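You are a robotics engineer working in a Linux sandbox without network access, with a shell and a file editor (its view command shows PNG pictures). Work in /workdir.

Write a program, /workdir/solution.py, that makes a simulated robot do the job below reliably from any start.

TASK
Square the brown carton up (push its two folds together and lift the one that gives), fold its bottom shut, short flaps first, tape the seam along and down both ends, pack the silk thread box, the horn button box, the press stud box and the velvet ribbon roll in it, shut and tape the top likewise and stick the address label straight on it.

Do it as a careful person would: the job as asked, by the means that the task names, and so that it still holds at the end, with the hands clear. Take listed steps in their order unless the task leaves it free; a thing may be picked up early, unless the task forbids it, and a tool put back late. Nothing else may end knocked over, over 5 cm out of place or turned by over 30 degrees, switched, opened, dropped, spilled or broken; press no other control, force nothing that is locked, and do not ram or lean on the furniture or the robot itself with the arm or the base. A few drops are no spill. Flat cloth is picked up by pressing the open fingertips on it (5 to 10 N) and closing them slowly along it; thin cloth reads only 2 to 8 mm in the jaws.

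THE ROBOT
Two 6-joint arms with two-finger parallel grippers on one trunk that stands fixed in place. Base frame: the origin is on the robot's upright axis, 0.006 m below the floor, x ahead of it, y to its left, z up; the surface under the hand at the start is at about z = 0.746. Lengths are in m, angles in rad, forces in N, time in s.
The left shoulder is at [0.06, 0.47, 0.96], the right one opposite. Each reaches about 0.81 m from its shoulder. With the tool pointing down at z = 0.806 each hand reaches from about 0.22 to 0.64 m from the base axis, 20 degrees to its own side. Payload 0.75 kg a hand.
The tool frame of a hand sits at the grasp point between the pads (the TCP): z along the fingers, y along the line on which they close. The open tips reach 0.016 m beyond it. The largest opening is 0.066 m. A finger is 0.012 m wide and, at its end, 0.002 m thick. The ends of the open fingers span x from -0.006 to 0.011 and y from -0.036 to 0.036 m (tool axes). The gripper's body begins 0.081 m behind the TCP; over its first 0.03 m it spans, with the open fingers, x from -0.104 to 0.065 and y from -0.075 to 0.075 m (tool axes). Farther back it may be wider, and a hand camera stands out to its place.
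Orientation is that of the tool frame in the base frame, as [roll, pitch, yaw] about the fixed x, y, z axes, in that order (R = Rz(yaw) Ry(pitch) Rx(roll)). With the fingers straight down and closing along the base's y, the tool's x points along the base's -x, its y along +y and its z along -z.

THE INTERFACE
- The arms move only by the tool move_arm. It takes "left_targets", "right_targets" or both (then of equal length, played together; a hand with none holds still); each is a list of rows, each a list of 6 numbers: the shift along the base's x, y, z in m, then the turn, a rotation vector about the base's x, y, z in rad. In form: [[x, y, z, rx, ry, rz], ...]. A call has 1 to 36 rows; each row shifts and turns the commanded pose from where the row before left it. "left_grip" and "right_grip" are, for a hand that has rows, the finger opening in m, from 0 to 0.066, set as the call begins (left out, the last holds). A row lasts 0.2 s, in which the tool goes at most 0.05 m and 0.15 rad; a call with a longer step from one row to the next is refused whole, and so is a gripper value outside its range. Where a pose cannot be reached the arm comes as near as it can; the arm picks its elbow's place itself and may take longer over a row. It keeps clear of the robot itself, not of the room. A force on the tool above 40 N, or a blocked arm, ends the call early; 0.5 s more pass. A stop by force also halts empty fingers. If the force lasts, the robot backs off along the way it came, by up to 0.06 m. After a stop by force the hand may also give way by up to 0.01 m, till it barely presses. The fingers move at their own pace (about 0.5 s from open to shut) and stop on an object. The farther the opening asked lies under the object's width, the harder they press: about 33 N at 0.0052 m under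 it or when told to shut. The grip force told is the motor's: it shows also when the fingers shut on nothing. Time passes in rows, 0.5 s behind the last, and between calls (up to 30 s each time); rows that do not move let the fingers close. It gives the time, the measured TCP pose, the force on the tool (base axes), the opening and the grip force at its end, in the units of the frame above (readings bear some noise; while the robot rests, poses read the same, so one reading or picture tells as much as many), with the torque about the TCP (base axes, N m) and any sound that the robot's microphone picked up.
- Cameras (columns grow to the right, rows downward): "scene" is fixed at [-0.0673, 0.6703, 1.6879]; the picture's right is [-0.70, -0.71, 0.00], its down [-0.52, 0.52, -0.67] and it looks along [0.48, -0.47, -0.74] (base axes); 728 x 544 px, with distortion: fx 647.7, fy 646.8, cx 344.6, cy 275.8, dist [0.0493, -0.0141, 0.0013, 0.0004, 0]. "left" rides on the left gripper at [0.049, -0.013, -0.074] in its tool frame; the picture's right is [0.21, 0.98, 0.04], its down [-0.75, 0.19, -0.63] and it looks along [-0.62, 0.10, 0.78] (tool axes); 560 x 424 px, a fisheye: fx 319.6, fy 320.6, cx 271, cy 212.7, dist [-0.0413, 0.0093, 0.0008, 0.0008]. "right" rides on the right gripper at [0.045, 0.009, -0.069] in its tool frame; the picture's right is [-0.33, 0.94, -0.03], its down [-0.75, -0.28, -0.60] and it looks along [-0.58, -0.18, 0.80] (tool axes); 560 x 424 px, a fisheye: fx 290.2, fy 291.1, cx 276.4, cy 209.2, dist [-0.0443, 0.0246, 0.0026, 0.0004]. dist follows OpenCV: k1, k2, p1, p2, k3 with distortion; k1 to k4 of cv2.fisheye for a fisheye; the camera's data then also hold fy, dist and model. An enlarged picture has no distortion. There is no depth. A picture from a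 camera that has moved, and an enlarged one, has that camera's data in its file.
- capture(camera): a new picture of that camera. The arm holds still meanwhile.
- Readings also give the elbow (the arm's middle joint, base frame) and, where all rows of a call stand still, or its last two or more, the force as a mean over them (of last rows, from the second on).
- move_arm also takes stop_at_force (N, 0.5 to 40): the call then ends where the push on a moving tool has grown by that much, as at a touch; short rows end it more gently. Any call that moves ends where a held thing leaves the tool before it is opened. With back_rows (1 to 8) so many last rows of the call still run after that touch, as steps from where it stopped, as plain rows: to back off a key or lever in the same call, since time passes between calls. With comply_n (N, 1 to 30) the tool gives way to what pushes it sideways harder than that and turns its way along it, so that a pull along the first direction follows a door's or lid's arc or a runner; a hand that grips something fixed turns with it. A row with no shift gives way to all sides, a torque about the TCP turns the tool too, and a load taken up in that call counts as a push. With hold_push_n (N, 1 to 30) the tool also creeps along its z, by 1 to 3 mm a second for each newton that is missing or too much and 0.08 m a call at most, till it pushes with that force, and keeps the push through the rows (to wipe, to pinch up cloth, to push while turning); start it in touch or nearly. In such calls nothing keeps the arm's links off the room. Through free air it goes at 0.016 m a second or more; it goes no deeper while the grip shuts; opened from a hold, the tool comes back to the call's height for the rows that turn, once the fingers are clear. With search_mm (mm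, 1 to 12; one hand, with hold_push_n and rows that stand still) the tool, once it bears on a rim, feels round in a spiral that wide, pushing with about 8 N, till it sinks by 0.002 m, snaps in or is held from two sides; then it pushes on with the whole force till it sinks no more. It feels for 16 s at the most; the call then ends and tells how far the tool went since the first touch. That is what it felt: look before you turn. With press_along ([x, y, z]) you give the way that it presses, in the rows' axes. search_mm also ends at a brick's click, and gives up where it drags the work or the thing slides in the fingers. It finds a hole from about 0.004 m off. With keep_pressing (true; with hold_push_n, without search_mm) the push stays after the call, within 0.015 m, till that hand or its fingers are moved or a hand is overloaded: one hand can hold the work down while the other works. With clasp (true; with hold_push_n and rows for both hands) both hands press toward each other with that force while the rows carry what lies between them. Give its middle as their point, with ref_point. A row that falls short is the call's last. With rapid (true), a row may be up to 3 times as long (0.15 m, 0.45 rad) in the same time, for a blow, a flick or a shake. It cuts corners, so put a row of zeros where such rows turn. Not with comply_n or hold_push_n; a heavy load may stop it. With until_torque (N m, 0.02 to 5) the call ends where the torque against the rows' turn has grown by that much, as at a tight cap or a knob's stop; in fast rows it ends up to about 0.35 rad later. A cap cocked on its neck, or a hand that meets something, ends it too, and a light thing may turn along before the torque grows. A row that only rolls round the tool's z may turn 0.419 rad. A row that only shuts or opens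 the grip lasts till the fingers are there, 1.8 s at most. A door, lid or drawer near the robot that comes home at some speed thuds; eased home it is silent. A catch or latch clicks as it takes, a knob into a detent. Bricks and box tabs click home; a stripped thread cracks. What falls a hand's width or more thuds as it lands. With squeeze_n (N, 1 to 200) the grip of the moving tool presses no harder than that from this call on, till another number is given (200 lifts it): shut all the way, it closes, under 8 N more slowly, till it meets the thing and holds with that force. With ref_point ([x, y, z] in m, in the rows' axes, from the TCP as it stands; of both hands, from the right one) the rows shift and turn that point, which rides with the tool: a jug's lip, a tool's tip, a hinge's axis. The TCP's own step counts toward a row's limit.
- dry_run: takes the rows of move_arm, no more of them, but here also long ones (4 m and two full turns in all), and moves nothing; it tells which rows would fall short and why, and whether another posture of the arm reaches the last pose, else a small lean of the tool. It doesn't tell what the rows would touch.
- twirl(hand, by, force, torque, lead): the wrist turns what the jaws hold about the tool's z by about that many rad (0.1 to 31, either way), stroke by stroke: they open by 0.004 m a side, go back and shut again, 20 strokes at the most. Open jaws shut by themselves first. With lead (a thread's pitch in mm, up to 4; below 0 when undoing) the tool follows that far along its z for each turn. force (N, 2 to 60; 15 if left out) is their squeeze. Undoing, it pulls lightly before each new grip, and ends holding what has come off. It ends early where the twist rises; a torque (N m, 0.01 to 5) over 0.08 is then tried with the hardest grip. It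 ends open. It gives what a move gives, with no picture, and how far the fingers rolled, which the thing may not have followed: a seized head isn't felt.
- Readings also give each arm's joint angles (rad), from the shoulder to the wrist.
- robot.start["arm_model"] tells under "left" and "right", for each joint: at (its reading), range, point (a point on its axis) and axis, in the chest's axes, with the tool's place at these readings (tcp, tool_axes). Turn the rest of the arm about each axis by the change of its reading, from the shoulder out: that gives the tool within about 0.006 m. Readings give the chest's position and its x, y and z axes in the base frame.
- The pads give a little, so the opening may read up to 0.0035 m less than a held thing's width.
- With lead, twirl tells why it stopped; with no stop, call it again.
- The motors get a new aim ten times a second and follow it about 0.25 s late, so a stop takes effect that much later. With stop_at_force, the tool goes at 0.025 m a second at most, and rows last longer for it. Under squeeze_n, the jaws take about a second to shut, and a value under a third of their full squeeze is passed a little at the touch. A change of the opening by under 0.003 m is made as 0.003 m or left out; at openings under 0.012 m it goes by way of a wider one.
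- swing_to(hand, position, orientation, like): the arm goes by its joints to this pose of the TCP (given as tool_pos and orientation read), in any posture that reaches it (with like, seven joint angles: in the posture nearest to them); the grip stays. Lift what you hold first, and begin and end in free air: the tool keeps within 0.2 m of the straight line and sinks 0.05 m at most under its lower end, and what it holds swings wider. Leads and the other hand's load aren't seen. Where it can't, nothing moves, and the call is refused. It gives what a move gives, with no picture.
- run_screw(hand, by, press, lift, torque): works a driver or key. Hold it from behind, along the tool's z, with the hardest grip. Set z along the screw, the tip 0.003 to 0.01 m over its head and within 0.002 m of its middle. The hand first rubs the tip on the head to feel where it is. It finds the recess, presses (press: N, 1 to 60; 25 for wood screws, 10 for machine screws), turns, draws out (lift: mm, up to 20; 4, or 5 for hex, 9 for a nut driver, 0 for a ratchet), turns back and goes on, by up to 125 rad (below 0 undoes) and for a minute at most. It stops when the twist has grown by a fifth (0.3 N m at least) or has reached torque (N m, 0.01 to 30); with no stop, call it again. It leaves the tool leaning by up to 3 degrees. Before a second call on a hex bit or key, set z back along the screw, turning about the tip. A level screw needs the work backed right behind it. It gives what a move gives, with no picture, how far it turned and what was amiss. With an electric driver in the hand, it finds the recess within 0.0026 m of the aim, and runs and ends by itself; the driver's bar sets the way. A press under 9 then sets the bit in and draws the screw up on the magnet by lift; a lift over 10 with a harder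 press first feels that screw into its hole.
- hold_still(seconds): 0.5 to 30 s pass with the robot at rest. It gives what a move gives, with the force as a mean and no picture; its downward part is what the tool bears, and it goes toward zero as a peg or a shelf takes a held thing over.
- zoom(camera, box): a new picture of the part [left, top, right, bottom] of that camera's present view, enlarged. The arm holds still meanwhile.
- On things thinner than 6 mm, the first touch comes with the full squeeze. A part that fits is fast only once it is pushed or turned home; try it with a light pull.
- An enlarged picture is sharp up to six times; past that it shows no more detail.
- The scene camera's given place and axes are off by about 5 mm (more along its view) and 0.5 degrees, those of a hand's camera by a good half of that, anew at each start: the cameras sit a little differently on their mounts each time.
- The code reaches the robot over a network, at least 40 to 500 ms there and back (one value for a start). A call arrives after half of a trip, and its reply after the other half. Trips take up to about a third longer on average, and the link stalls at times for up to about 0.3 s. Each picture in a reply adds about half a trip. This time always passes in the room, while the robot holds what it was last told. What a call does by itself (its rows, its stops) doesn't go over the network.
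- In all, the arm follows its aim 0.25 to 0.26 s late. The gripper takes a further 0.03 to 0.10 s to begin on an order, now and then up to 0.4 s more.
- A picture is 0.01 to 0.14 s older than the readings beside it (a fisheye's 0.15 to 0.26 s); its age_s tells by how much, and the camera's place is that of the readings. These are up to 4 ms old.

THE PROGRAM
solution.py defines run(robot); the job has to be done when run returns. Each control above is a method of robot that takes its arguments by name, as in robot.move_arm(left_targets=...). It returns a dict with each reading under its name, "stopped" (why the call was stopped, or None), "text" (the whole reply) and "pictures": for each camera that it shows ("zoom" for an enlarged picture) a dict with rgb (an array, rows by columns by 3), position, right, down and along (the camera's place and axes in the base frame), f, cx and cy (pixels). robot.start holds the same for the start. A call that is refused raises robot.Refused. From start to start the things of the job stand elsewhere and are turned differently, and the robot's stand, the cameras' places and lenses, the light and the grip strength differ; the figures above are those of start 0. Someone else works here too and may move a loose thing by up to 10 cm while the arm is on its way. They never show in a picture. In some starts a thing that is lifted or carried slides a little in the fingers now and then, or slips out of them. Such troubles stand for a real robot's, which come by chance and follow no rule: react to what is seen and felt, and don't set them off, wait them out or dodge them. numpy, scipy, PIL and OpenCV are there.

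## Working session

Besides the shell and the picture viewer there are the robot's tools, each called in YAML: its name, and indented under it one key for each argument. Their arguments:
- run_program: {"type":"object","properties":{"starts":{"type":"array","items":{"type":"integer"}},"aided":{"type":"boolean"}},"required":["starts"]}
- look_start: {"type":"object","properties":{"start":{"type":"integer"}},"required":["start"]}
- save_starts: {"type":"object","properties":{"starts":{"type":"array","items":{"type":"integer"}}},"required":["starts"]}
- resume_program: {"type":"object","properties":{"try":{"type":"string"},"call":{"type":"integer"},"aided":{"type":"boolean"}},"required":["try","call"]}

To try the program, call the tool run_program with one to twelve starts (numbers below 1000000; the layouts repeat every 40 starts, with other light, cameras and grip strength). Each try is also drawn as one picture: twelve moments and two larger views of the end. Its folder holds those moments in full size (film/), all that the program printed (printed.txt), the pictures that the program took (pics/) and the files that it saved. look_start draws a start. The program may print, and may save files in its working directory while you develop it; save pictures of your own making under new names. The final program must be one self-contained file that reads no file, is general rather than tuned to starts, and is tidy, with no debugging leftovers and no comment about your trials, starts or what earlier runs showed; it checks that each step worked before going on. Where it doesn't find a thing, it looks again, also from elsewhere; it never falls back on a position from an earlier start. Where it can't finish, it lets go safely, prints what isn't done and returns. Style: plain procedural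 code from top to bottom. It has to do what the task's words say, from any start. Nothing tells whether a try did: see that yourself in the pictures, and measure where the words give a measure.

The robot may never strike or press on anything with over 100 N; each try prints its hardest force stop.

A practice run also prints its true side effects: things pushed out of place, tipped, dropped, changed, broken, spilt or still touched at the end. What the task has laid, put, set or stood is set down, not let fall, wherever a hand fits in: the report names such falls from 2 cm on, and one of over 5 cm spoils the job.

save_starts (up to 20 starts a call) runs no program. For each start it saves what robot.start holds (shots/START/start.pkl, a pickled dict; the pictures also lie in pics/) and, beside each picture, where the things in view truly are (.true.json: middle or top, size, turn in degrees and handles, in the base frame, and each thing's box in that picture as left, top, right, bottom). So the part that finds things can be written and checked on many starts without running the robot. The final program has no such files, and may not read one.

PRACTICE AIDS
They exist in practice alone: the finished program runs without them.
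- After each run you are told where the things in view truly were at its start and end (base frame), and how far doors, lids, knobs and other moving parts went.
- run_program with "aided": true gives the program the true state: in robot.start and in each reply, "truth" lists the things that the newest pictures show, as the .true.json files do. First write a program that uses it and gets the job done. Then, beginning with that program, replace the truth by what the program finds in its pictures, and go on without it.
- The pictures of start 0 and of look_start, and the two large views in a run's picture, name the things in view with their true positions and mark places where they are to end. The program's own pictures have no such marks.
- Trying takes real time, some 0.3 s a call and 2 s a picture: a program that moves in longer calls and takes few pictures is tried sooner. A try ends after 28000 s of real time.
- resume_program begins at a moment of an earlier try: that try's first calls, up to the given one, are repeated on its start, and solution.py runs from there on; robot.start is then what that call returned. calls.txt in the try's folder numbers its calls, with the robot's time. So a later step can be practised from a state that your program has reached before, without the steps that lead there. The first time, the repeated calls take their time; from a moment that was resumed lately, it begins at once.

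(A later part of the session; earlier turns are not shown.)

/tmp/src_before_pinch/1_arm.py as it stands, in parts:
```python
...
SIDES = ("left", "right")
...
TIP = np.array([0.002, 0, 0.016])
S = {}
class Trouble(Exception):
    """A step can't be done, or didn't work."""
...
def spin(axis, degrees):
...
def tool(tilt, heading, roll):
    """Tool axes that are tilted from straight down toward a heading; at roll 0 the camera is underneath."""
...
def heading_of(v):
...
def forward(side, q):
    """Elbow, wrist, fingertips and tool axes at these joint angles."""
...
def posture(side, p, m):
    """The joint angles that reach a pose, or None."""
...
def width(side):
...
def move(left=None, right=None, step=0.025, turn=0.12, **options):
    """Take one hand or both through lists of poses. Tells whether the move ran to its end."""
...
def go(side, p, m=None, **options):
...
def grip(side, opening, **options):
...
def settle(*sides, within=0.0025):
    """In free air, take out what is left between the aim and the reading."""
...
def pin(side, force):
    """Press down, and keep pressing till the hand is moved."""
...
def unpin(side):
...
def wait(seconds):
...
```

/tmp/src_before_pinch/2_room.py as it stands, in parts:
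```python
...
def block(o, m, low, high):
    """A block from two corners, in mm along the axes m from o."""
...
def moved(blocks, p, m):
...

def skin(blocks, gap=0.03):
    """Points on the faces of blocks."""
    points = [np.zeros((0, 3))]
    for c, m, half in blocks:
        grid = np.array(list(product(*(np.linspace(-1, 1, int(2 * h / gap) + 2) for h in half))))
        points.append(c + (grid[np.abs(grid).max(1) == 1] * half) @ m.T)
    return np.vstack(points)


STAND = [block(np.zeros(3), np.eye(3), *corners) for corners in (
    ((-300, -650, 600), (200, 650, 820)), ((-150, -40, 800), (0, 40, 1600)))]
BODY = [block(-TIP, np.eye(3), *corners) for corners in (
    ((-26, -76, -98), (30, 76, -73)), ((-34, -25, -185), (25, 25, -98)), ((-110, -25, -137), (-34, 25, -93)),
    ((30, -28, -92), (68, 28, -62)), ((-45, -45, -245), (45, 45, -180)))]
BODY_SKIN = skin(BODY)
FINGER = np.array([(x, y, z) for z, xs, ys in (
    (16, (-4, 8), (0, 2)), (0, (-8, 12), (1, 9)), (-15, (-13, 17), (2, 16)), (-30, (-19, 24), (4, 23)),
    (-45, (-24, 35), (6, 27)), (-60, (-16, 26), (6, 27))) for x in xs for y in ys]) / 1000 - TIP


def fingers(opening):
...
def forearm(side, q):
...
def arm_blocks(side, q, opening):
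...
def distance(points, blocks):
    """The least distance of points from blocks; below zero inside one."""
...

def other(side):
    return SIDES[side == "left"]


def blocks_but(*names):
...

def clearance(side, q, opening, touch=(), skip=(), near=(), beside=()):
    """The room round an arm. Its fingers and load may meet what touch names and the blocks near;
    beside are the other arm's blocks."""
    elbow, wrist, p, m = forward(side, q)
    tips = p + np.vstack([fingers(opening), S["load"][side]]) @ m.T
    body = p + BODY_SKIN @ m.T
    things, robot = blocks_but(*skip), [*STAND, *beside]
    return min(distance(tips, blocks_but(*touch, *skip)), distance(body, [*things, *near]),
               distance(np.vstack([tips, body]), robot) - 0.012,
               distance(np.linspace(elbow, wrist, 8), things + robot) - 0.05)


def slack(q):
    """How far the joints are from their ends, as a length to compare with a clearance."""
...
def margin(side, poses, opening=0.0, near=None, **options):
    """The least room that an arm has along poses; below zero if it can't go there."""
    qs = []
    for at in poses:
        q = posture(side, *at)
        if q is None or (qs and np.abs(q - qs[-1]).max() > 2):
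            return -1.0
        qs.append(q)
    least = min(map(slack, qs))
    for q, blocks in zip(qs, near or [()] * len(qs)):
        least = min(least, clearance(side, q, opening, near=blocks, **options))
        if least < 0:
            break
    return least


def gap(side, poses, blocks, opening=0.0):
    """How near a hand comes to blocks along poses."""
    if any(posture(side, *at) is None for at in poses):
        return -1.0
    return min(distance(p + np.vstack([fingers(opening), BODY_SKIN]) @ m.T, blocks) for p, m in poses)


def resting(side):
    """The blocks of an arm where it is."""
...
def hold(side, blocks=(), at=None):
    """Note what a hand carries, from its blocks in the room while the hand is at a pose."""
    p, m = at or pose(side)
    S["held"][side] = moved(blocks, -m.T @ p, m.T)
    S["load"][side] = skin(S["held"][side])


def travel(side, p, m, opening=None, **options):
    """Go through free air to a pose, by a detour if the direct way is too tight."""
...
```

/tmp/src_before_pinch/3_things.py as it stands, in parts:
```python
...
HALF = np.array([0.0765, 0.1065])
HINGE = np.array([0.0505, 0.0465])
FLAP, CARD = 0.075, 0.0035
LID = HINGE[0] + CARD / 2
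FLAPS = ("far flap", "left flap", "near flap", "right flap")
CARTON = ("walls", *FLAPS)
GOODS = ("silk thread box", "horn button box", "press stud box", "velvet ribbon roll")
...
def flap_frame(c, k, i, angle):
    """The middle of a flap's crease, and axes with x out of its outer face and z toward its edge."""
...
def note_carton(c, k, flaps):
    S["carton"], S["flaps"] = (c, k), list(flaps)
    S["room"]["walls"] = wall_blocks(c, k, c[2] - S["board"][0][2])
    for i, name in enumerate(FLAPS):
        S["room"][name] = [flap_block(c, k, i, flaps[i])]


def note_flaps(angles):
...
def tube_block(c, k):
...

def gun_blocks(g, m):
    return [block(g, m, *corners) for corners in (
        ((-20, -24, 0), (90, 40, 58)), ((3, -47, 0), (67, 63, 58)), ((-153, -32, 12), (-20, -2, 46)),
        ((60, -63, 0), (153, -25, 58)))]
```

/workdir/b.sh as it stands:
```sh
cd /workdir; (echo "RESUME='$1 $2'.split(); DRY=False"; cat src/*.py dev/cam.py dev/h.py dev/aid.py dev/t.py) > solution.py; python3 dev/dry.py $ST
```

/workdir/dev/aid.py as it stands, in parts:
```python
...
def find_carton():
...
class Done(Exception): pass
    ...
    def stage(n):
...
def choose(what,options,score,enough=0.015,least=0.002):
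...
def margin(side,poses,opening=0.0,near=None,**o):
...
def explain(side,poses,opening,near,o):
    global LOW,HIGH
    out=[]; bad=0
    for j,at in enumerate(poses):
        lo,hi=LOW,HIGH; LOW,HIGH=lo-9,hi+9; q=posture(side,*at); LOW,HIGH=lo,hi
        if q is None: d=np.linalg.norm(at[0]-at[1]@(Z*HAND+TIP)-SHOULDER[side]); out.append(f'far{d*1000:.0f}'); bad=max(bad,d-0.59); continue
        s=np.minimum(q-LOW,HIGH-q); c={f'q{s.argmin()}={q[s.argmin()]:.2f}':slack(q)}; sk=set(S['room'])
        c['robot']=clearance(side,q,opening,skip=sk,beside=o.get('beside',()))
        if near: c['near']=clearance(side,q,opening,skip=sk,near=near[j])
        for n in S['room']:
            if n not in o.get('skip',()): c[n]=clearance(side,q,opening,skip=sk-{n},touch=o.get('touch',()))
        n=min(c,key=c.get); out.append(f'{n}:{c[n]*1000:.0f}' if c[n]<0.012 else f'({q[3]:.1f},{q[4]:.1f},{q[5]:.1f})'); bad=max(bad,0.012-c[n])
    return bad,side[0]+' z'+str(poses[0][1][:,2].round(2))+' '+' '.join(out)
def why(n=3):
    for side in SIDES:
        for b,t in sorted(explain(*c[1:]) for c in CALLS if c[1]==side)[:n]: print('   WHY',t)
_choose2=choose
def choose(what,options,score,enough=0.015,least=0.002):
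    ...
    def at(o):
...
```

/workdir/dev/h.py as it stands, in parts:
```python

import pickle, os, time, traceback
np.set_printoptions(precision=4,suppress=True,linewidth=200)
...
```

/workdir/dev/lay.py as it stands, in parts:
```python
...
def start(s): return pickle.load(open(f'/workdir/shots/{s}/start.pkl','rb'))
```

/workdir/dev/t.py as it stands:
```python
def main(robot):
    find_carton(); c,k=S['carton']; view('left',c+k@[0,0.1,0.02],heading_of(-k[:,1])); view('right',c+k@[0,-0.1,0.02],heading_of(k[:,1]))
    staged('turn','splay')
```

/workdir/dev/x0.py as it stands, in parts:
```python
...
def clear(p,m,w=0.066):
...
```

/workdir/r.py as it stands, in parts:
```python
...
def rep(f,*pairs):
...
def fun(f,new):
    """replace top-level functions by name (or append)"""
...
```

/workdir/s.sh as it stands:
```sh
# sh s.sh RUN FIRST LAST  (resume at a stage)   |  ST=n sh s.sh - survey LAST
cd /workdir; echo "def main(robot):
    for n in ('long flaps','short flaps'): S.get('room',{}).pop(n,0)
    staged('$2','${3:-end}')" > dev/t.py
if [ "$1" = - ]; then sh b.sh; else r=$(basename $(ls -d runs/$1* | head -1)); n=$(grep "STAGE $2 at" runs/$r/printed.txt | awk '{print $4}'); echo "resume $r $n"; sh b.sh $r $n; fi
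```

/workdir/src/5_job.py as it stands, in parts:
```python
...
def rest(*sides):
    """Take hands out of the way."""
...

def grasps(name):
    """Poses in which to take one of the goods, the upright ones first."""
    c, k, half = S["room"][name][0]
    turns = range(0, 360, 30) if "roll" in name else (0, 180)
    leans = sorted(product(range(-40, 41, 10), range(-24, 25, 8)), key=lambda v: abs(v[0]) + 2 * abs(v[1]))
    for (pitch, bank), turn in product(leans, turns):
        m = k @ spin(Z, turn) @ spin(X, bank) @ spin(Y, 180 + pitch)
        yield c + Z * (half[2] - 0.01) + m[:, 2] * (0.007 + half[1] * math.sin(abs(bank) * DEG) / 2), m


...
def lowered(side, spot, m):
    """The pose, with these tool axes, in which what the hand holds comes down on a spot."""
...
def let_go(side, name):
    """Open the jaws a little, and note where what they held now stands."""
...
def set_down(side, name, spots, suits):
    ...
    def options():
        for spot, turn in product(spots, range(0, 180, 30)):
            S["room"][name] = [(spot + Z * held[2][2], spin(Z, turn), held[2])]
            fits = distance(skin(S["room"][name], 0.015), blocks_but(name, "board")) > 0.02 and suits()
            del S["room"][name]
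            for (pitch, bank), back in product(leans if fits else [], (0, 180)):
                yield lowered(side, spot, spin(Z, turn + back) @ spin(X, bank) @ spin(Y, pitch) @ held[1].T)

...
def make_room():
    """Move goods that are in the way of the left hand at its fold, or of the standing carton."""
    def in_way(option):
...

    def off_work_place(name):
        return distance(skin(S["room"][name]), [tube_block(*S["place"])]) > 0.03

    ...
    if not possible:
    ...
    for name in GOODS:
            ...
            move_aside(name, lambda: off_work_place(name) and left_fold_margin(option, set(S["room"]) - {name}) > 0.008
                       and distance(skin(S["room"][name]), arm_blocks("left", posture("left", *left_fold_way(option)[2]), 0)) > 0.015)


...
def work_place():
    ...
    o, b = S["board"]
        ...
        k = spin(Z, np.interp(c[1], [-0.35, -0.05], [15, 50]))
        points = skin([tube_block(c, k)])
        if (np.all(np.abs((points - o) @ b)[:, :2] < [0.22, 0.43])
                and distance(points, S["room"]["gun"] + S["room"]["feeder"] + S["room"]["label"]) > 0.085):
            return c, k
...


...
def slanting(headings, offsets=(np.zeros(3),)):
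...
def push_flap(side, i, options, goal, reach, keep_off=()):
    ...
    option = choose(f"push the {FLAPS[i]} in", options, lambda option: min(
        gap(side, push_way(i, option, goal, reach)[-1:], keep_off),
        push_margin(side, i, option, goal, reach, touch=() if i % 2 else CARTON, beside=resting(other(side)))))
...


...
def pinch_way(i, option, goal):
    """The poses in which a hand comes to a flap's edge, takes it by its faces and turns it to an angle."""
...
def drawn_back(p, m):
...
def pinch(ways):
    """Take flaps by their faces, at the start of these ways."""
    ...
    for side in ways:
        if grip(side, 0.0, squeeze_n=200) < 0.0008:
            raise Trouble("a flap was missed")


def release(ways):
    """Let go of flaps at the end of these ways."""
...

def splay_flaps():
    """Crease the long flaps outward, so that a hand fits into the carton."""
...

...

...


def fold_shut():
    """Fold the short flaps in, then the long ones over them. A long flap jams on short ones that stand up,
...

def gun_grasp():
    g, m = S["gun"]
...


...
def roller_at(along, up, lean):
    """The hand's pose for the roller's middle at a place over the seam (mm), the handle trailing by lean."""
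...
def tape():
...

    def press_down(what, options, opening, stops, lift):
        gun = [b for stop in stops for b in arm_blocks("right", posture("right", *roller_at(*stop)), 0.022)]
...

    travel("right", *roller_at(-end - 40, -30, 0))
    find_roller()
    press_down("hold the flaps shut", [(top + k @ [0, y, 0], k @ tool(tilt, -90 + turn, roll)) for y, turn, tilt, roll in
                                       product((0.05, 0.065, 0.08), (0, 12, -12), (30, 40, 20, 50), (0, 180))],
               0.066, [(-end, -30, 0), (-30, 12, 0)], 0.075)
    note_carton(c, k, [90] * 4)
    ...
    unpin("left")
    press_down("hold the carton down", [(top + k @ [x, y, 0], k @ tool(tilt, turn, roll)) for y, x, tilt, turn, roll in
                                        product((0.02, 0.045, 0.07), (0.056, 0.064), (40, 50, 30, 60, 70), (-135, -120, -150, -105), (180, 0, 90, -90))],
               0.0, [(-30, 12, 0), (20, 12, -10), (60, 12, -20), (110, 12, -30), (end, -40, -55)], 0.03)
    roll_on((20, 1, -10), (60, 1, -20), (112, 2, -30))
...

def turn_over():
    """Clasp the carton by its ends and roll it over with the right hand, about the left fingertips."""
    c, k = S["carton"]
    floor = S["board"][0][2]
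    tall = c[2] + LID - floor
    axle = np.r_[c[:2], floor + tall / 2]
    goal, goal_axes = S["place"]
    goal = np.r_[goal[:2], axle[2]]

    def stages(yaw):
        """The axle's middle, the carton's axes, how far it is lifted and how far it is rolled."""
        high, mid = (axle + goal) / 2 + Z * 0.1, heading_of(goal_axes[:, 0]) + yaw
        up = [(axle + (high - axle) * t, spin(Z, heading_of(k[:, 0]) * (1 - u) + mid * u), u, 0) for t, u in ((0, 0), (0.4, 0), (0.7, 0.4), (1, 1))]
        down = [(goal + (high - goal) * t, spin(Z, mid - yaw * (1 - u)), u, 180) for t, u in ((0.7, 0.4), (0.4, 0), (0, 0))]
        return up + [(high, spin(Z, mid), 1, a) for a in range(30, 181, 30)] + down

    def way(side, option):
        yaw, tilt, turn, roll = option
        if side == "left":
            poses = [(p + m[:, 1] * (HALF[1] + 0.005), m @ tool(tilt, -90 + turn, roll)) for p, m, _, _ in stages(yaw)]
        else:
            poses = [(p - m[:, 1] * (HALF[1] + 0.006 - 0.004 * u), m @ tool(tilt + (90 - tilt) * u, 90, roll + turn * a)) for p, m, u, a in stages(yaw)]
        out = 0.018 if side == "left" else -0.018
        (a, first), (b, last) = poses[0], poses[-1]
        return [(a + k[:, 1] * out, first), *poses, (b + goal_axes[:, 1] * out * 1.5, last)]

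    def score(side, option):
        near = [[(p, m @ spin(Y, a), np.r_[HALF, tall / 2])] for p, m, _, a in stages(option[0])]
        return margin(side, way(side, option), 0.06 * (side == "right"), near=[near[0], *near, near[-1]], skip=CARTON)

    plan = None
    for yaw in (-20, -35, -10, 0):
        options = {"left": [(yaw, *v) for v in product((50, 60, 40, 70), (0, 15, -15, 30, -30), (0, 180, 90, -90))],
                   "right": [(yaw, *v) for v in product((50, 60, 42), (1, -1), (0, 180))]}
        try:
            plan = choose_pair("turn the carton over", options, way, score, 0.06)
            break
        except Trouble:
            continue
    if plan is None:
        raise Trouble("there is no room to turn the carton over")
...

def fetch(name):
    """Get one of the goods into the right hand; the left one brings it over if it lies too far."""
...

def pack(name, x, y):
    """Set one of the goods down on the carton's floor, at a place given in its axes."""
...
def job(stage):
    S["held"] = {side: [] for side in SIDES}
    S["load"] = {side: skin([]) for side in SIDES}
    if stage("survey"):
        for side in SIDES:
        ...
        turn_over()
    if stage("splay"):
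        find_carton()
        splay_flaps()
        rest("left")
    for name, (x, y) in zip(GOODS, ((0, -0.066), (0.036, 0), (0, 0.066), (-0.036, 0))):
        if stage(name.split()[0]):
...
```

```bash
cd /workdir && python3 - <<'E'
from r import *
fun(J,'''def turn_over():
    """Pinch the right end of a lower long flap while the left hand holds the carton, and roll the carton over.
    It comes down on its left edge first and then swivels in the fingers till it stands."""
    c, k = S["carton"]
    floor = S["board"][0][2]
    box = block(c, k, (-79, -109, -126), (79, 109, 53))
    goal, goal_axes = np.r_[S["place"][0][:2], floor + LID], S["place"][1]

    def way(option):
        yaw, side, tilt = option
        spot = np.array([side * HALF[0], 0.022 - HALF[1], -0.096])
        p, m = c + k @ spot, k @ tool(tilt, 90, 0)
        last = spin(Z, yaw) @ goal_axes
        poses = [(p - k[:, 1] * 0.05 + Z * 0.03, m), (p - k[:, 1] * 0.045, m), (p, m)]
        for part in np.linspace(0, 1, 13):
            heading = heading_of(k[:, 0]) * (1 - part) + heading_of(last[:, 0]) * part + 90
            turned = tool(min(90, tilt + 60 * part), heading, -side * 180 * part)
            middle = box[0] + (goal - c) * part
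            middle[2] = floor + np.abs((turned @ m.T @ k)[2]) @ box[2] + 0.04
            poses.append((middle + turned @ m.T @ (p - box[0]), turned))
        edge = np.array([0, HALF[1], -LID])
        poses += [(goal + last @ (edge + spin(X, a) @ (spot * [-1, 1, -1] - edge)), turned) for a in np.linspace(tilt - 90, 1, 6)]
        return poses + [drawn_back(*poses[-1])]

    def score(option):
        poses = way(option)
        bare = margin("right", poses, 0.036, skip=CARTON)
        hold("right", [box], poses[2])
        laden = margin("right", poses[3:16], skip=CARTON)
        hold("right")
        return min(bare, laden)

    poses = way(choose("turn the carton over", product((0, -15, -30, -45), (-1, 1), (55, 50, 45)), score))
    travel("right", *poses[0], 0.036)
    hold_down([(c + k @ [0.045, 0.03, LID], m) for _, m in slanting((-90, -110, -70, -130))], 0.0, resting("right"), 0.03)
    go("right", *poses[1])
    settle("right")
    go("right", *poses[2], step=0.008)
    if grip("right", 0.0, squeeze_n=200) < 0.0008:
        raise Trouble("the carton's flap was missed")
    unpin("left")
    rest("left")
    move(right=poses[3:16], step=0.015)
    move(right=poses[16:-1], step=0.008)
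    grip("right", 0.016)
    move(right=poses[-1:], step=0.012)
    note_carton(goal, spin(Z, heading_of(poses[-1][1][:, 2]) - 90), [0] * 4)
''')
s=open(J).read()
a=s.index('    def press_down(what'); b=s.index('    travel("right", *roller_at(-end - 40')
s=s[:a]+'''    def gun_at(*stops):
        return [b for stop in stops for b in arm_blocks("right", posture("right", *roller_at(*stop)), 0.022)]

'''+s[b:]
open(J,'w').write(s)
rep(J,'def gun_grasp():','''def hold_down(options, opening, beside, lift):
    """Pin the carton with the left hand, in the first of these poses that is clear of the blocks beside."""
    p, m = choose("hold the carton down", options, lambda at: margin(
        "left", [(at[0] + Z * lift, at[1]), (at[0] - Z * 0.005, at[1])], opening, touch=("walls",), skip=FLAPS, beside=beside))
    travel("left", p + Z * lift, m, opening)
    settle("left")
    go("left", p - Z * 0.006, step=0.008)
    pin("left", 10)


def gun_grasp():''','press_down("hold the flaps shut", ','hold_down(','[(-end, -30, 0), (-30, 12, 0)]','gun_at((-end, -30, 0), (-30, 12, 0))',
'press_down("hold the carton down", ','hold_down(','[(-30, 12, 0), (20, 12, -10), (60, 12, -20), (110, 12, -30), (end, -40, -55)]','gun_at((-30, 12, 0), (20, 12, -10), (60, 12, -20), (110, 12, -30), (end, -40, -55))')
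E
W=1 V=1 sh s.sh 075 turn splay | grep -vE '^[0-9]+ [LR]\[|File'
```

```text
resume 075_start9 130
STAGE turn at 130
   TIGHT turn the carton over: 12 (0s)
   WHY r z[-0.52  0.48 -0.71] (0.6,1.5,-2.4) (0.7,1.5,-2.2) (0.8,1.6,-1.9) (0.8,1.6,-1.6) (0.9,1.6,-1.4) (1.0,1.6,-1.1) (1.1,1.7,-0.8) (1.2,1.7,-0.4) (1.3,1.8,-0.1) (1.4,1.8,0.3) (1.5,1.8,0.6) (1.5,1.
STAGE splay at 148
   WHY l z[ 0.32 -0.76 -0.57] (-1.0,0.3,-2.0) left flap:10 (-1.0,0.5,-2.2) (-1.1,0.7,-2.2) (-1.3,0.8,-2.3) (-1.4,1.0,-2.4) q1=1.22:-1 q1=1.37:-16 far608 far614
   WHY l z[ 0.34 -0.81 -0.47] (-1.5,0.3,-1.5) left flap:1 left flap:3 left flap:7 (-1.4,0.7,-2.3) q1=1.18:3 q1=1.31:-10 far607 far614 far620
   WHY l z[ 0.32 -0.76 -0.57] (-0.9,0.3,1.1) left flap:2 left flap:6 left flap:7 (-1.2,0.8,0.8) q1=1.10:11 q1=1.24:-3 q1=1.41:-20 far612 far618
   WHY r z[-0.34  0.81 -0.47] right flap:10 right flap:4 right flap:5 right flap:10 (1.5,1.2,-0.3) (1.6,1.2,-0.7) (1.7,1.4,-1.1) (1.8,1.5,-1.4) robot:1 board:-4
   WHY r z[-0.34  0.81 -0.47] right flap:12 right flap:3 right flap:3 right flap:9 (1.6,1.2,-0.3) (1.7,1.2,-0.7) (1.8,1.3,-1.1) robot:11 robot:-5 board:-4
   WHY r z[-0.34  0.81 -0.47] right flap:8 right flap:-2 right flap:-2 right flap:-2 right flap:8 (1.6,1.3,-0.7) (1.7,1.4,-1.0) (1.7,1.5,-1.4) robot:7 gun:-11
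solution.py", line 1292, in run
Trouble: there is no room to splay the long flaps

END 148 452/workdir/solution.py:1260: UserWarning: Gimbal lock detected. Setting third angle to zero since it is not possible to uniquely determine all angles.
  s.dump(); assert not S['reply'].get('stopped') or S.get('stops_ok'); s.n+=1; r=getattr(s.r,k)(**kw); s.last=(k,kw); s.mid=len(kw.get('left_targets',kw.get('right_targets',[])))==36 and not r['stopped']; truth(r); return r
```

```bash
cd /workdir && cat > dev/t.py <<'E'
def main(robot):
    c=np.r_[S['place'][0][:2],S['board'][0][2]+LID]; k=spin(Z,20)
    for fl in ((0,0,0,8),(-25,0,-25,8),(-35,0,-20,8),(-45,0,-20,8),(-55,0,-20,8),(-55,0,-55,8),(-55,-35,-20,-35),(0,-35,0,-35),(-30,-35,-30,-35)):
        note_carton(c,k,fl); out=[]
        for x,y,turns in ((0,-0.066,(0,180)),(0.036,0,(0,180)),(-0.036,0,(0,180)),(0.033,-0.05,(90,270))):
            best=(-1,)
            for pitch,bank,turn in product(range(-25,26,5),range(-25,26,5),turns):
                m=k@spin(Z,turn)@spin(X,bank)@spin(Y,180+pitch); p=c+k@[x,y,2*CARD-LID+0.013+0.024*abs(np.sin(bank*D))]
                d=distance(p+BODY_SKIN@m.T,[b for n in CARTON for b in S['room'][n]]); v=min(d,0.015)-1e-5*(abs(pitch)+2*abs(bank))
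                if v>best[0]: best=(v,round(d*1000),pitch,bank,turn)
            out.append(best[1:])
        print(fl,out)
E
V=1 sh b.sh 075_start9 130
```

```text
(0, 0, 0, 8) [(8, 0, 15, 180), (7, -15, 0, 0), (7, -15, 0, 180), (7, 0, 10, 270)]
(-25, 0, -25, 8) [(5, 20, -15, 0), (7, -20, 0, 180), (7, -20, 0, 0), (7, 0, -25, 270)]
(-35, 0, -20, 8) [(4, 20, 0, 180), (9, -20, 0, 0), (8, -20, 0, 0), (6, 0, 15, 270)]
(-45, 0, -20, 8) [(4, 20, 0, 180), (12, -20, 0, 0), (8, -20, 0, 0), (6, 0, 15, 270)]
(-55, 0, -20, 8) [(4, 20, 0, 180), (18, -15, 0, 0), (8, -20, 0, 0), (7, 0, 10, 270)]
(-55, 0, -55, 8) [(4, 10, 0, 0), (18, -15, 0, 0), (18, -15, 0, 180), (7, 0, 10, 270)]
(-55, -35, -20, -35) [(4, 20, -25, 180), (18, -15, 0, 0), (8, -20, 0, 0), (8, 15, -15, 90)]
(0, -35, 0, -35) [(8, 0, 15, 180), (7, -15, 0, 0), (7, -15, 0, 180), (6, 10, -10, 90)]
(-30, -35, -30, -35) [(2, 0, -5, 0), (6, -15, 0, 0), (6, -15, 0, 180), (7, -5, -25, 270)]
END 130 388
```

```bash
cd /workdir && python3 - <<'E'
from r import *
R='src/2_room.py'
s=open(R).read(); a=s.index('def skin('); b=s.index('STAND = '); s=s[:a]+s[b:]; open(R,'w').write(s)
rep(R,'''BODY_SKIN = skin(BODY)
FINGER = np.array([(x, y, z) for z, xs, ys in (
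    (16, (-4, 8), (0, 2)), (0, (-8, 12), (1, 9)), (-15, (-13, 17), (2, 16)), (-30, (-19, 24), (4, 23)),
    (-45, (-24, 35), (6, 27)), (-60, (-16, 26), (6, 27))) for x in xs for y in ys]) / 1000 - TIP
''','''FINGER = np.array([(x, y, z) for z, xs, ys in (
    (16, (-4, 8), (0, 2)), (0, (-8, 12), (1, 9)), (-15, (-13, 17), (2, 16)), (-30, (-19, 24), (4, 23)),
    (-45, (-24, 35), (6, 27)), (-60, (-16, 26), (6, 27))) for x in xs for y in ys]) / 1000 - TIP
FINGER = np.vstack([FINGER, (FINGER[4:] + FINGER[:-4]) / 2])
''','def other(side):','''def apart(some, others):
    """The least gap between two lists of blocks, by their separating axes; below zero if they overlap."""
    if not some or not others:
        return 1.0
    c, m, a = (np.array(v)[:, None] for v in zip(*some))
    d, k, b = (np.array(v)[None] for v in zip(*others))
    r, t = m.swapaxes(2, 3) @ k, m.swapaxes(2, 3) @ (d - c)[..., None]
    a, b, s = a[..., None], b[:, :, None], np.abs(r) + 1e-6
    u, v = [1, 2, 0], [2, 0, 1]
    faces = np.maximum(np.abs(t) - a - (s * b).sum(3, keepdims=True),
                       np.abs((t * r).sum(2, keepdims=True)) - b - (s * a).sum(2, keepdims=True))
    edges = (np.abs(t[:, :, v] * r[:, :, u] - t[:, :, u] * r[:, :, v]) - a[:, :, u] * s[:, :, v] - a[:, :, v] * s[:, :, u]
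             - b[..., u] * s[..., v] - b[..., v] * s[..., u]) / np.sqrt(np.maximum(1 - r * r, 1e-16))
    return np.maximum(faces, edges).max((2, 3)).min()


def other(side):''','''    S["load"][side] = skin(S["held"][side])
''','')
fun(R,'''def clearance(side, q, opening, touch=(), skip=(), near=(), beside=()):
    """The room round an arm. Its fingers and load may meet what touch names and the blocks near;
    beside are the other arm's blocks."""
    p, m = forward(side, q)[2:]
    tips, body, load = p + fingers(opening) @ m.T, [*moved(BODY, p, m), forearm(side, q)], moved(S["held"][side], p, m)
    untouched, robot = blocks_but(*touch, *skip), [(c, k, half + 0.01) for c, k, half in (*STAND, *beside)]
    return min(distance(tips, untouched + robot), apart(load, untouched + robot), apart(body, [*blocks_but(*skip), *near, *robot]))


def gap(side, poses, blocks, opening=0.0):
    """How near a hand comes to blocks along poses."""
    return min(min(distance(p + fingers(opening) @ m.T, blocks), apart(moved(BODY, p, m), blocks)) for p, m in poses)
''')
rep(R,'def gap(side, poses,','def gap(poses,')
rep(J,'gap(side, push_way','gap(push_way','distance(skin(S["room"][name], 0.015), blocks_but(name, "board"))','apart(S["room"][name], blocks_but(name, "board"))',
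'distance(skin(S["room"][name]), [tube','apart(S["room"][name], [tube','distance(skin(S["room"][name]), arm_','apart(S["room"][name], arm_',
'''        points = skin([tube_block(c, k)])
        if (np.all(np.abs((points - o) @ b)[:, :2] < [0.22, 0.43])
                and distance(points, ''','''        if (np.all((np.abs((c - o) @ b) + np.abs(b.T @ k) @ tube_block(c, k)[2])[:2] < [0.22, 0.43])
                and apart([tube_block(c, k)], ''','''    S["load"] = {side: skin([]) for side in SIDES}
''','')
E
sed -i 's/distance(p+BODY_SKIN@m.T,/apart(moved(BODY,p,m),/' dev/t.py; V=1 sh b.sh 075_start9 130
```

```text
(0, 0, 0, 8) [(-16, 15, 20, 180), (-7, 0, 0, 0), (-7, 0, 0, 180), (-4, 10, -20, 90)]
(-25, 0, -25, 8) [(-9, -10, 25, 180), (5, -25, 0, 0), (5, -25, 0, 180), (0, 10, -15, 90)]
(-35, 0, -20, 8) [(-8, -5, -20, 0), (9, -20, 0, 0), (5, -25, 0, 180), (1, 15, -15, 90)]
(-45, 0, -20, 8) [(-3, -5, -25, 0), (12, -20, -5, 0), (5, -25, 0, 180), (5, 15, -15, 90)]
(-55, 0, -20, 8) [(0, -5, -25, 0), (18, -15, 0, 0), (5, -25, 0, 180), (7, 15, -15, 90)]
(-55, 0, -55, 8) [(0, -5, 25, 180), (18, -15, 0, 0), (18, -15, 0, 180), (7, 15, -15, 90)]
(-55, -35, -20, -35) [(1, -5, -15, 0), (18, -15, 0, 0), (5, -25, 0, 180), (8, 15, -15, 90)]
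(0, -35, 0, -35) [(-16, 15, 10, 180), (-7, 0, 0, 0), (-7, 0, 0, 180), (-4, 10, -20, 90)]
(-30, -35, -30, -35) [(-7, -5, -10, 0), (5, -25, 0, 0), (5, -25, 0, 180), (2, 10, -15, 90)]
END 130 388
```

```bash
cd /workdir && python3 - <<'E'
from r import *
s=open(J).read(); a=s.index('def splay_flaps('); b=s.index('def fold_shut'); s=s[:a]+s[b:]
a=s.index('def turn_over('); b=s.index('def fetch('); s=s[:a]+'''def turning_way(option):
    """The right hand's poses to pinch the lower near flap, to roll the carton over, to stand it and to splay that flap."""
    yaw, tilt = option
    c, k = S["carton"]
    floor = S["board"][0][2]
    middle, _, half = closed_block(c, k)
    goal, last = np.r_[S["place"][0][:2], floor + LID], spin(Z, yaw) @ S["place"][1]
    spot = np.array([-HALF[0], 0.022 - HALF[1], -0.096])
    p, m = c + k @ spot, k @ tool(tilt, 90, 0)
    pinching = [(p - k[:, 1] * 0.05 + Z * 0.03, m), (p - k[:, 1] * 0.045, m), (p, m)]
    rolling = []
    for part in np.linspace(0, 1, 13):
        turned = tool(min(90, tilt + 60 * part), heading_of(k[:, 1]) * (1 - part) + heading_of(last[:, 1]) * part, 180 * part)
        centre = np.r_[(c + (goal - c) * part)[:2], floor + np.abs((turned @ m.T @ k)[2]) @ half + 0.04]
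        rolling.append((centre + turned @ m.T @ (p - middle), turned))
    edge, spot = np.array([0, HALF[1], -LID]), spot * [-1, 1, -1]
    standing = [(goal + last @ (edge + spin(X, a) @ (spot - edge)), turned) for a in np.linspace(tilt - 90, 1, 6)]
    hinge = np.array([HALF[0], 0, HINGE[0]])
    splaying = [(goal + last @ (hinge + spin(Y, a) @ (spot - hinge)), turned @ spin(Z, a)) for a in np.linspace(0, 98, 8)]
    return pinching, rolling, standing, splaying, (goal, last)


def turning_margin(option):
    pinching, rolling, standing, splaying, _ = turning_way(option)
    bare = margin("right", [*pinching, *rolling, *standing, *splaying, drawn_back(*splaying[4])], 0.02, skip=CARTON)
    hold("right", [closed_block(*S["carton"])], pinching[-1])
    laden = margin("right", rolling, skip=CARTON)
    hold("right")
    return min(bare, laden)


def hook_left_flap():
    """Hook the left hand's fingers over the upright left flap, draw it outward and grip it. Gives the way back."""
    c, k = S["carton"]

    def way(option):
        tilt, turn, roll = option
        points = [hinge + axes[:, 2] * up for (hinge, axes), up in zip(
            (flap_frame(c, k, 1, a) for a in (0, 0, -tilt / 2, -tilt)), (0.125, 0.045, 0.047, 0.05))]
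        return [(p, k @ spin(X, -tilt) @ spin(Y, turn) @ tool(0, -90, roll)) for p in points]

    poses = way(choose("hold the left flap", product((25, 32, 40, 48), (0, 20, -20, 35), (90, -90)), lambda option: margin(
        "left", way(option), 0.066, skip=FLAPS[1:2], touch=("walls",), beside=resting("right"))))
    travel("left", *poses[0], 0.066)
    move(left=poses[1:], step=0.012)
    if grip("left", 0.0, squeeze_n=200) < 0.0008:
        raise Trouble("the left flap was missed")
    return poses[2:3] + [(poses[2][0] + Z * 0.075, poses[2][1])]


def turn_over():
    """Pinch the right end of the lower near flap while the left hand holds the carton, and roll the carton over.
    It comes down on its left edge and swivels in the fingers till it stands. That flap, now the far one,
    is then creased outward, so that a hand fits into the carton."""
    c, k = S["carton"]
    option = choose("turn the carton over", product((-15, 0, -30, -45), (55, 50, 45)), turning_margin, 0.012)
    pinching, rolling, standing, splaying, upright_at = turning_way(option)
    travel("right", *pinching[0], 0.036)
    hold_down([(c + k @ [0.045, 0.03, LID], m) for _, m in slanting((-90, -110, -70, -130))], 0.0, resting("right"), 0.03)
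    go("right", *pinching[1])
    settle("right")
    go("right", *pinching[2], step=0.008)
    if grip("right", 0.0, squeeze_n=200) < 0.0008:
        raise Trouble("the carton's flap was missed")
    unpin("left")
    rest("left")
    move(right=rolling, step=0.015)
    move(right=standing, step=0.008)
    note_carton(*upright_at, [0] * 4)
    back = hook_left_flap()
    move(right=splaying, turn=0.07)
    wait(10)
    move(right=splaying[6:3:-1], turn=0.07)
    grip("right", 0.016)
    go("right", *drawn_back(*splaying[4]), step=0.012)
    grip("left", 0.066)
    move(left=back, step=0.015)
    note_flaps({0: -55, 1: -15, 3: 8})


'''+s[b:]
open(J,'w').write(s)
fun(J,'''def pack(name, y, push=0, above=0.0):
    """Set one of the goods down near the carton's middle, where the hand fits, and push it on toward an end."""
    fetch(name)
    c, k = S["carton"]

    def way(option):
        x, m = option
        p, m = lowered("right", c + k @ [x, y, 2 * CARD - LID + above], m)
        return [(p + k[:, 1] * (0.01 - y) * part + Z * up, m) for part, up in ((1, 0.19), (1, 0.1), (0.7, 0.05), (0, 0.02), (0, 0))]

    def score(option):
        return margin("right", way(option), width("right") + 0.012, touch=("board",))

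    leans = sorted(product(range(-20, 21, 4), (0, 8, -8)), key=np.linalg.norm)
    options = [(x, k @ spin(Z, turn) @ spin(X, bank) @ spin(Y, pitch) @ S["held"]["right"][0][1].T)
               for (pitch, bank), turn, x in product(leans, (0, 180), (0.015, 0.02, 0.01))]
    poses = way(choose(f"pack the {name}", options, score, 0.01, -0.004))
    p, m = poses[-1]
    wide = width("right")
    travel("right", *poses[0])
    move(right=poses[1:3], step=0.02)
    settle("right")
    move(right=poses[3:], step=0.008)
    let_go("right", name)
    go("right", p + Z * 0.035, step=0.012)
    if push:
        behind = p - k[:, 1] * push * (wide / 2 + 0.013)
        grip("right", 0.0)
        move(right=[(behind + Z * 0.035, m), (behind + Z * 0.002, m)], step=0.012)
        go("right", p + Z * 0.002, step=0.008)
        grip("right", 0.066 - 2 * max(0, abs(y) - 0.012))
    move(right=poses[2::-1], step=0.015)
''')
rep(J,'''    if stage("splay"):
        find_carton()
        splay_flaps()
        rest("left")
    for name, (x, y) in zip(GOODS, ((0, -0.066), (0.036, 0), (0, 0.066), (-0.036, 0))):''','''        rest("left")
    for name, place in zip(GOODS, ((-0.008, -1), (0.022, 1), (0.004,), (0.006, 0, 0.026))):''','pack(name, x, y)','pack(name, *place)',
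'half[2] - 0.01) + m[:, 2] * (0.007','half[2] - 0.007) + m[:, 2] * (0.007')
rep('src/3_things.py','def gun_blocks','''def closed_block(c, k):
    return block(c, k, (-79, -109, -126), (79, 109, 53))


def gun_blocks''')
rep('dev/aid.py','turn splay','turn')
E
W=1 V=1 sh s.sh 075 turn velvet 2>&1 | grep -vE '^[0-9]+ [LR]\[|File|Gimbal|s.dump'
```

```text
resume 075_start9 130
STAGE turn at 130
   WHY r z[-0.52  0.48 -0.71] (0.6,1.5,-2.4) (0.7,1.5,-2.1) (0.8,1.5,-1.9) (0.9,1.5,-1.6) (1.0,1.5,-1.3) (1.1,1.5,-1.1) (1.2,1.6,-0.8) (1.3,1.6,-0.5) (1.4,1.6,-0.1) (1.5,1.6,0.2) (1.6,1.6,0.5) (1.6,1.
   WHY r z[-0.52  0.48 -0.71] (0.6,1.5,-2.4) (0.7,1.5,-2.1) (0.8,1.5,-1.9) (0.9,1.5,-1.6) (1.1,1.4,-1.3) (1.2,1.4,-1.1) (1.3,1.4,-0.8) (1.4,1.5,-0.5) (1.5,1.5,-0.1) (1.6,1.5,0.1) (1.7,1.4,0.4) (1.7,1.
   WHY r z[-0.52  0.48 -0.71] (0.6,1.5,-2.4) (0.7,1.5,-2.2) (0.7,1.6,-1.9) (0.8,1.6,-1.6) (0.9,1.7,-1.4) (1.0,1.7,-1.1) (1.1,1.8,-0.7) (1.1,1.9,-0.4) (1.3,1.9,-0.0) (1.4,2.0,0.4) (1.4,2.0,0.7) (1.5,1.
Traceback (most recent call last):
Trouble: there is no room to turn the carton over

END 130 388
```

```bash
cd /workdir && python3 - <<'E'
from r import *
rep('dev/aid.py',"else f'({q[3]:.1f},{q[4]:.1f},{q[5]:.1f})')","else f'({q[3]:.1f},{q[4]:.1f},{q[5]:.1f})' if j in(0,len(poses)-1) else '.')")
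rep('dev/h.py',"import pickle, os, time, traceback","import pickle, os, time, traceback, warnings\nwarnings.simplefilter('ignore')")
E
W=1 V=1 sh s.sh 075 turn velvet 2>&1 | grep -vE '^[0-9]+ [LR]\[|File'
```

```text
resume 075_start9 130
STAGE turn at 130
   WHY r z[-0.52  0.48 -0.71] (0.6,1.5,-2.4) . . . . . . . . . . . (1.5,1.7,1.1)
   WHY r z[-0.52  0.48 -0.71] (0.6,1.5,-2.4) . . . . . . . . . . . (1.5,1.9,1.3)
   WHY r z[-0.52  0.48 -0.71] (0.6,1.5,-2.4) . . . . . . . . . . . (1.6,1.5,1.0)
Traceback (most recent call last):
Trouble: there is no room to turn the carton over

END 130 388
```

```bash
cd /workdir && python3 - <<'E'
from r import *
rep('dev/aid.py',"for c in CALLS if c[1]==side)","for c in CALLS if c[1]==side and c[0]<0.012)")
E
W=1 V=1 sh s.sh 075 turn velvet 2>&1 | grep -vE '^[0-9]+ [LR]\[|File'
```

```text
resume 075_start9 130
STAGE turn at 130
   WHY r z[-0.52  0.48 -0.71] (0.6,1.6,-2.4) . . . . . . . . . . . . . . . . . . . . . . . . q1=1.14:7 q1=1.18:3 leaflet:-3 leaflet:-10 leaflet:-12 leaflet:-6
   WHY r z[-0.56  0.52 -0.64] (0.6,1.7,-2.4) gun:8 . . . . . . . . . . . . . . . . . . . . . . . q1=1.14:7 q1=1.18:3 leaflet:-3 leaflet:-10 leaflet:-12 leaflet:-6
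   WHY r z[-0.6   0.56 -0.57] (0.7,1.8,-2.4) gun:0 . . . . . . . . . . . . . . . . . . . . . . . q1=1.14:7 q1=1.18:3 leaflet:-3 leaflet:-10 leaflet:-12 leaflet:-6
Traceback (most recent call last):
Trouble: there is no room to turn the carton over

END 130 388
```

```bash
cd /workdir && python3 - <<'E'
from r import *
rep(J,'    yaw, tilt = option\n','    nearer, yaw, tilt = option\n','np.r_[S["place"][0][:2], floor + LID], spin','np.r_[S["place"][0][:2], floor + LID] - X * nearer, spin','product((-15, 0, -30, -45), (55, 50, 45))','product((0, 0.02, 0.04), (0, -15), (55, 50, 45))')
E
W=1 V=1 sh s.sh 075 turn velvet 2>&1 | grep -vE '^[0-9]+ [LR]\[|File'
```

```text
resume 075_start9 130
STAGE turn at 130
   WHY r z[-0.52  0.48 -0.71] (0.6,1.6,-2.4) . . . . . . . . . . . . . . . . . . . . . . . . . q1=1.11:10 q1=1.15:6 q1=1.18:3 q1=1.21:0 q1=1.17:4
   WHY r z[-0.56  0.52 -0.64] (0.6,1.7,-2.4) gun:8 . . . . . . . . . . . . . . . . . . . . . . . . q1=1.11:10 q1=1.15:6 q1=1.18:3 q1=1.21:0 q1=1.17:4
   WHY r z[-0.6   0.56 -0.57] (0.7,1.8,-2.4) gun:0 . . . . . . . . . . . . . . . . . . . . . . . . q1=1.11:10 q1=1.15:6 q1=1.18:3 q1=1.21:0 q1=1.17:4
Traceback (most recent call last):
Trouble: there is no room to turn the carton over

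END 130 388
```

```bash
cd /workdir && python3 - <<'E'
from r import *
fun(J,'''def hook_way(option):
    """The left hand's poses to hook over the upright left flap and draw it outward, to slide the carton
    to the work place by it, and to leave."""
    tilt, turn, roll = option

    def at(c, k, angle, up):
        hinge, axes = flap_frame(c, k, 1, angle)
        return hinge + axes[:, 2] * up, k @ spin(X, -tilt) @ spin(Y, turn) @ tool(0, -90, roll)

    c, k = S["carton"]
    goal = np.r_[S["place"][0][:2], c[2]], S["place"][1]
    return ([at(c, k, *v) for v in ((0, 0.125), (0, 0.045), (-tilt / 2, 0.047), (-tilt, 0.05))], [at(*goal, -tilt, 0.05)],
            [at(*goal, -tilt / 2, up) for up in (0.047, 0.13)], goal)
''')
s=open(J).read(); a=s.index('def hook_left_flap'); b=s.index('def turn_over'); e=s.index('def hook_way'); s=s[:a]+s[e:]+'\n\n'+s[b:e].rstrip()+'\n'; open(J,'w').write(s)
rep(J,'''    back = hook_left_flap()
''','''    hooking, sliding, leaving, placed = hook_way(choose(
        "hold the left flap", product((25, 32, 40, 48), (0, 20, -20, 35), (90, -90)), lambda option: margin(
            "left", sum(hook_way(option)[:3], []), 0.066, skip=CARTON)))
    travel("left", *hooking[0], 0.066)
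    move(left=hooking[1:], step=0.012)
    nip("left")
''','''    grip("left", 0.066)
    move(left=back, step=0.015)
    note_flaps({0: -55, 1: -15, 3: 8})''','''    note_flaps({0: -55, 1: -30})
    rest("right")
    move(left=sliding, step=0.008, turn=0.05)
    grip("left", 0.066)
    move(left=leaving, step=0.015)
    note_carton(*placed, [-55, -15, 0, 8])''','''    if grip("right", 0.0, squeeze_n=200) < 0.0008:
        raise Trouble("the carton's flap was missed")
    unpin''','''    nip("right")
    unpin''','''    if grip("right", 0.0, squeeze_n=200) < 0.0008:
        raise Trouble("the carton's flap was missed")
''','''    nip("right")
''','''        if grip(side, 0.0, squeeze_n=200) < 0.0008:
            raise Trouble("a flap was missed")''','''        nip(side)''','def grasps(','''def nip(side):
    """Shut the jaws on a flap."""
    if grip(side, 0.0, squeeze_n=200) < 0.0008:
        raise Trouble("a flap was missed")


def grasps(''','product((0, 0.02, 0.04), (0, -15), (55, 50, 45))','product((0, 0.02, 0.04), (0, -15, -30, -45), (55, 50, 45))')
E
W=1 V=1 sh s.sh 075 turn velvet 2>&1 | grep -vE '^[0-9]+ [LR]\[|File'
```

```text
resume 075_start9 130
STAGE turn at 130
   WHY r z[-0.52  0.48 -0.71] (0.6,1.6,-2.4) . . . . . . . . . . . . . . . . . . . . . . . . . q1=1.11:10 q1=1.15:6 q1=1.18:3 q1=1.21:0 q1=1.17:4
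   WHY r z[-0.56  0.52 -0.64] (0.6,1.7,-2.4) gun:8 . . . . . . . . . . . . . . . . . . . . . . . . q1=1.11:10 q1=1.15:6 q1=1.18:3 q1=1.21:0 q1=1.17:4
   WHY r z[-0.6   0.56 -0.57] (0.7,1.8,-2.4) gun:0 . . . . . . . . . . . . . . . . . . . . . . . . q1=1.11:10 q1=1.15:6 q1=1.18:3 q1=1.21:0 q1=1.17:4
Traceback (most recent call last):
Trouble: there is no room to turn the carton over

END 130 388
```

```bash
cd /workdir && cat > dev/t.py <<'E'
def main(robot):
    print(S['place'][0],heading_of(S['place'][1][:,0]),S['board'][0], robot.start.keys() if 0 else '')
    for o in product((0,0.04),(0,-20,-40,-60),(45,)):
        CALLS.clear(); turning_margin(o); print(o,explain(*CALLS[0][1:])[1][22:].replace('. ',''))
E
V=1 sh b.sh 075_start9 130; python3 -c "
import pickle; print([j['range'] for j in pickle.load(open('shots/9/start.pkl','rb'))['arm_model']['right']['joints']])"
```

```text
[ 0.3958 -0.1556  0.8685] 37.67556320832825 [ 0.441 -0.153  0.743] 
(0, 0, 45)  (0.6,1.6,-2.4) q1=1.19:2 q1=1.35:-14 q1=1.32:-11 far607 far616 far625 far632 far638 far642 far643 far659
(0, -20, 45)  (0.6,1.6,-2.4) q1=1.09:12 q1=1.13:8 q1=1.17:4 q1=1.20:1 gun:-7
(0, -40, 45)  (0.6,1.6,-2.4) gun:4 gun:7 gun:9 gun:10 gun:12 gun:7 gun:2 gun:-0 gun:-12 gun:-13
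(0, -60, 45)  (0.6,1.6,-2.4) gun:11 gun:1 gun:5 gun:-12 gun:-8
(0.04, 0, 45)  (0.6,1.6,-2.4) q1=1.12:9 q1=1.11:10 q1=1.15:6 q1=1.20:1 q1=1.26:-5 q1=1.33:-12 q1=1.40:-19 q1=1.47:-26 q1=1.53:-32 far619
(0.04, -20, 45)  (0.6,1.6,-2.4) gun:6 gun:-0 gun:-13
(0.04, -40, 45)  (0.6,1.6,-2.4) gun:9 gun:12 gun:7 gun:2 gun:-0 gun:-12 gun:-8
(0.04, -60, 45)  (0.6,1.6,-2.4) gun:5 gun:10 gun:-0 gun:6
END 130 388Traceback (most recent call last):
  File "<string>", line 2, in <module>
    import pickle; print([j['range'] for j in pickle.load(open('shots/9/start.pkl','rb'))['arm_model']['right']['joints']])
                                              ~~~~~~~~~~~~~~~~~~~~~~~~~~~~~~~~~~~~~~~~~~~~~~~~~~~~~~~~~~~~~~~~~^^^^^^^^^^
KeyError: 'joints'
```

```bash
cd /workdir && python3 - <<'E'
from r import *
s=open(J).read()
a=s.index('def turning_way('); b=s.index('def fetch('); s=s[:a]+'''def turning_way(option):
    """The right hand's poses to pinch the lower near flap, to roll the carton over and to splay that flap,
    and the pose in which the carton meanwhile leans on its left edge."""
    yaw, tilt = option
    c, k = S["carton"]
    floor = S["board"][0][2]
    middle, _, half = closed_block(c, k)
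    last = spin(Z, yaw) @ S["place"][1]
    leaning = last @ spin(X, tilt - 90)
    goal = np.r_[S["place"][0][:2], floor - 0.004] + last[:, 1] * 0.05 + leaning @ [0, -HALF[1], LID]
    spot = np.array([-HALF[0], 0.022 - HALF[1], -0.096])
    p, m = c + k @ spot, k @ tool(tilt, 90, 0)
    pinching = [(p - k[:, 1] * 0.05 + Z * 0.03, m), (p - k[:, 1] * 0.045, m), (p, m)]
    rolling = []
    for part in np.linspace(0, 1, 13):
        turned = tool(min(90, tilt + 60 * part), heading_of(k[:, 1]) * (1 - part) + heading_of(last[:, 1]) * part, 180 * part)
        centre = c + (goal + leaning[:, 2] * (c - middle)[2] - c) * part
        centre[2] = floor + np.abs((turned @ m.T @ k)[2]) @ half + 0.04
        rolling.append((centre + turned @ m.T @ (p - middle), turned))
    hinge = np.array([HALF[0], 0, HINGE[0]])
    splaying = [(goal + leaning @ (hinge + spin(Y, a) @ (spot * [-1, 1, -1] - hinge)), spin(leaning[:, 1], a) @ turned)
                for a in np.linspace(0, 105, 8)]
    return pinching, rolling, splaying, (goal, leaning)


def turning_margin(option):
    pinching, rolling, splaying, _ = turning_way(option)
    bare = margin("right", [*pinching, *rolling, *splaying, drawn_back(*splaying[4])], 0.02, skip=CARTON)
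    hold("right", [closed_block(*S["carton"])], pinching[-1])
    laden = margin("right", rolling, skip=CARTON)
    hold("right")
    return min(bare, laden)


def lowering_way(option):
    """The left hand's poses to pinch the left flap of the leaning carton, and to let it down at the work place."""
    tilt, pitch, sign = option
    c, k = S["carton"]
    pinching = pinch_way(1, (0, pitch, sign), 0)[:2]
    goal = np.r_[S["place"][0][:2], S["board"][0][2] + LID], S["place"][1]
    (first, before), (last, after) = flap_frame(c, k, 1, 0), flap_frame(*goal, 1, -tilt)
    p, m = pinching[1]
    return [*pinching, (last + after @ before.T @ (p - first), after @ before.T @ m)], goal


def turn_over():
    """Pinch the right end of the lower near flap while the left hand holds the carton, and roll the carton over
    onto its left edge. That flap, now the far one, is creased outward there, so that a hand will fit inside."""
    c, k = S["carton"]
    option = choose("turn the carton over", product((-15, -30, 0, -45), (55, 50, 45)), turning_margin, 0.012)
    pinching, rolling, splaying, leaning = turning_way(option)
    travel("right", *pinching[0], 0.036)
    hold_down([(c + k @ [0.045, 0.03, LID], m) for _, m in slanting((-90, -110, -70, -130))], 0.0, resting("right"), 0.03)
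    go("right", *pinching[1])
    settle("right")
    go("right", *pinching[2], step=0.008)
    nip("right")
    unpin("left")
    rest("left")
    move(right=rolling + splaying[:1], step=0.015)
    note_carton(*leaning, [0] * 4)
    lowering, placed = lowering_way(choose(
        "take the carton over", product((15, 25, 35, 45), (0, 20, -20, 35), (1, -1)),
        lambda option: margin("left", lowering_way(option)[0], 0.036, skip=CARTON)))
    pinch({"left": lowering})
    move(right=splaying, turn=0.07)
    wait(10)
    release({"right": splaying[:5]})
    note_flaps({0: -55})
    rest("right")
    move(left=lowering[2:], step=0.006, turn=0.05)
    release({"left": lowering})
    note_carton(*placed, [-55, -10, 0, 8])


'''+s[b:]
open(J,'w').write(s)
rep('src/3_things.py','c[2] - S["board"][0][2])','min(c[2] - S["board"][0][2], 1 if k[2, 2] > 0.99 else LID))')
E
W=1 V=1 sh s.sh 075 turn velvet 2>&1 | grep -vE '^[0-9]+ [LR]\[|File'
```

```text
resume 075_start9 130
STAGE turn at 130
STAGE silk at 158
STAGE horn at 184
   TIGHT pack the horn button box: -1 (0s)
   WHY r z[-0.22 -0.33 -0.92] q4=2.11:5 . far flap:-1 far flap:-28 far flap:-40
STAGE press at 209
   TIGHT pack the press stud box: -0 (0s)
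   WHY r z[ 0.22 -0.   -0.98] (-0.2,1.3,0.2) . near flap:-0 silk thread box:-13 silk thread box:-33
STAGE velvet at 231
   TIGHT pack the velvet ribbon roll: -0 (0s)
   WHY r z[-0.24 -0.19 -0.95] q4=2.07:9 . . far flap:-0 far flap:-19
STAGE fold2 at 253
END 253 729
```

```bash
cd /workdir && python3 - <<'E'
from r import *
rep(J,'''    let_go("right", name)
''','''    let_go("right", name)
    del S["room"][name]
''')
rep('src/2_room.py','if least < 0:\n            break','if least < -0.005:\n            break')
E
W=1 V=1 sh s.sh 075 turn silk 2>&1 | grep -vE '^[0-9]+ [LR]\[|File'
```

```text
resume 075_start9 130
STAGE turn at 130
STAGE silk at 158
STAGE horn at 184
END 184 549
```

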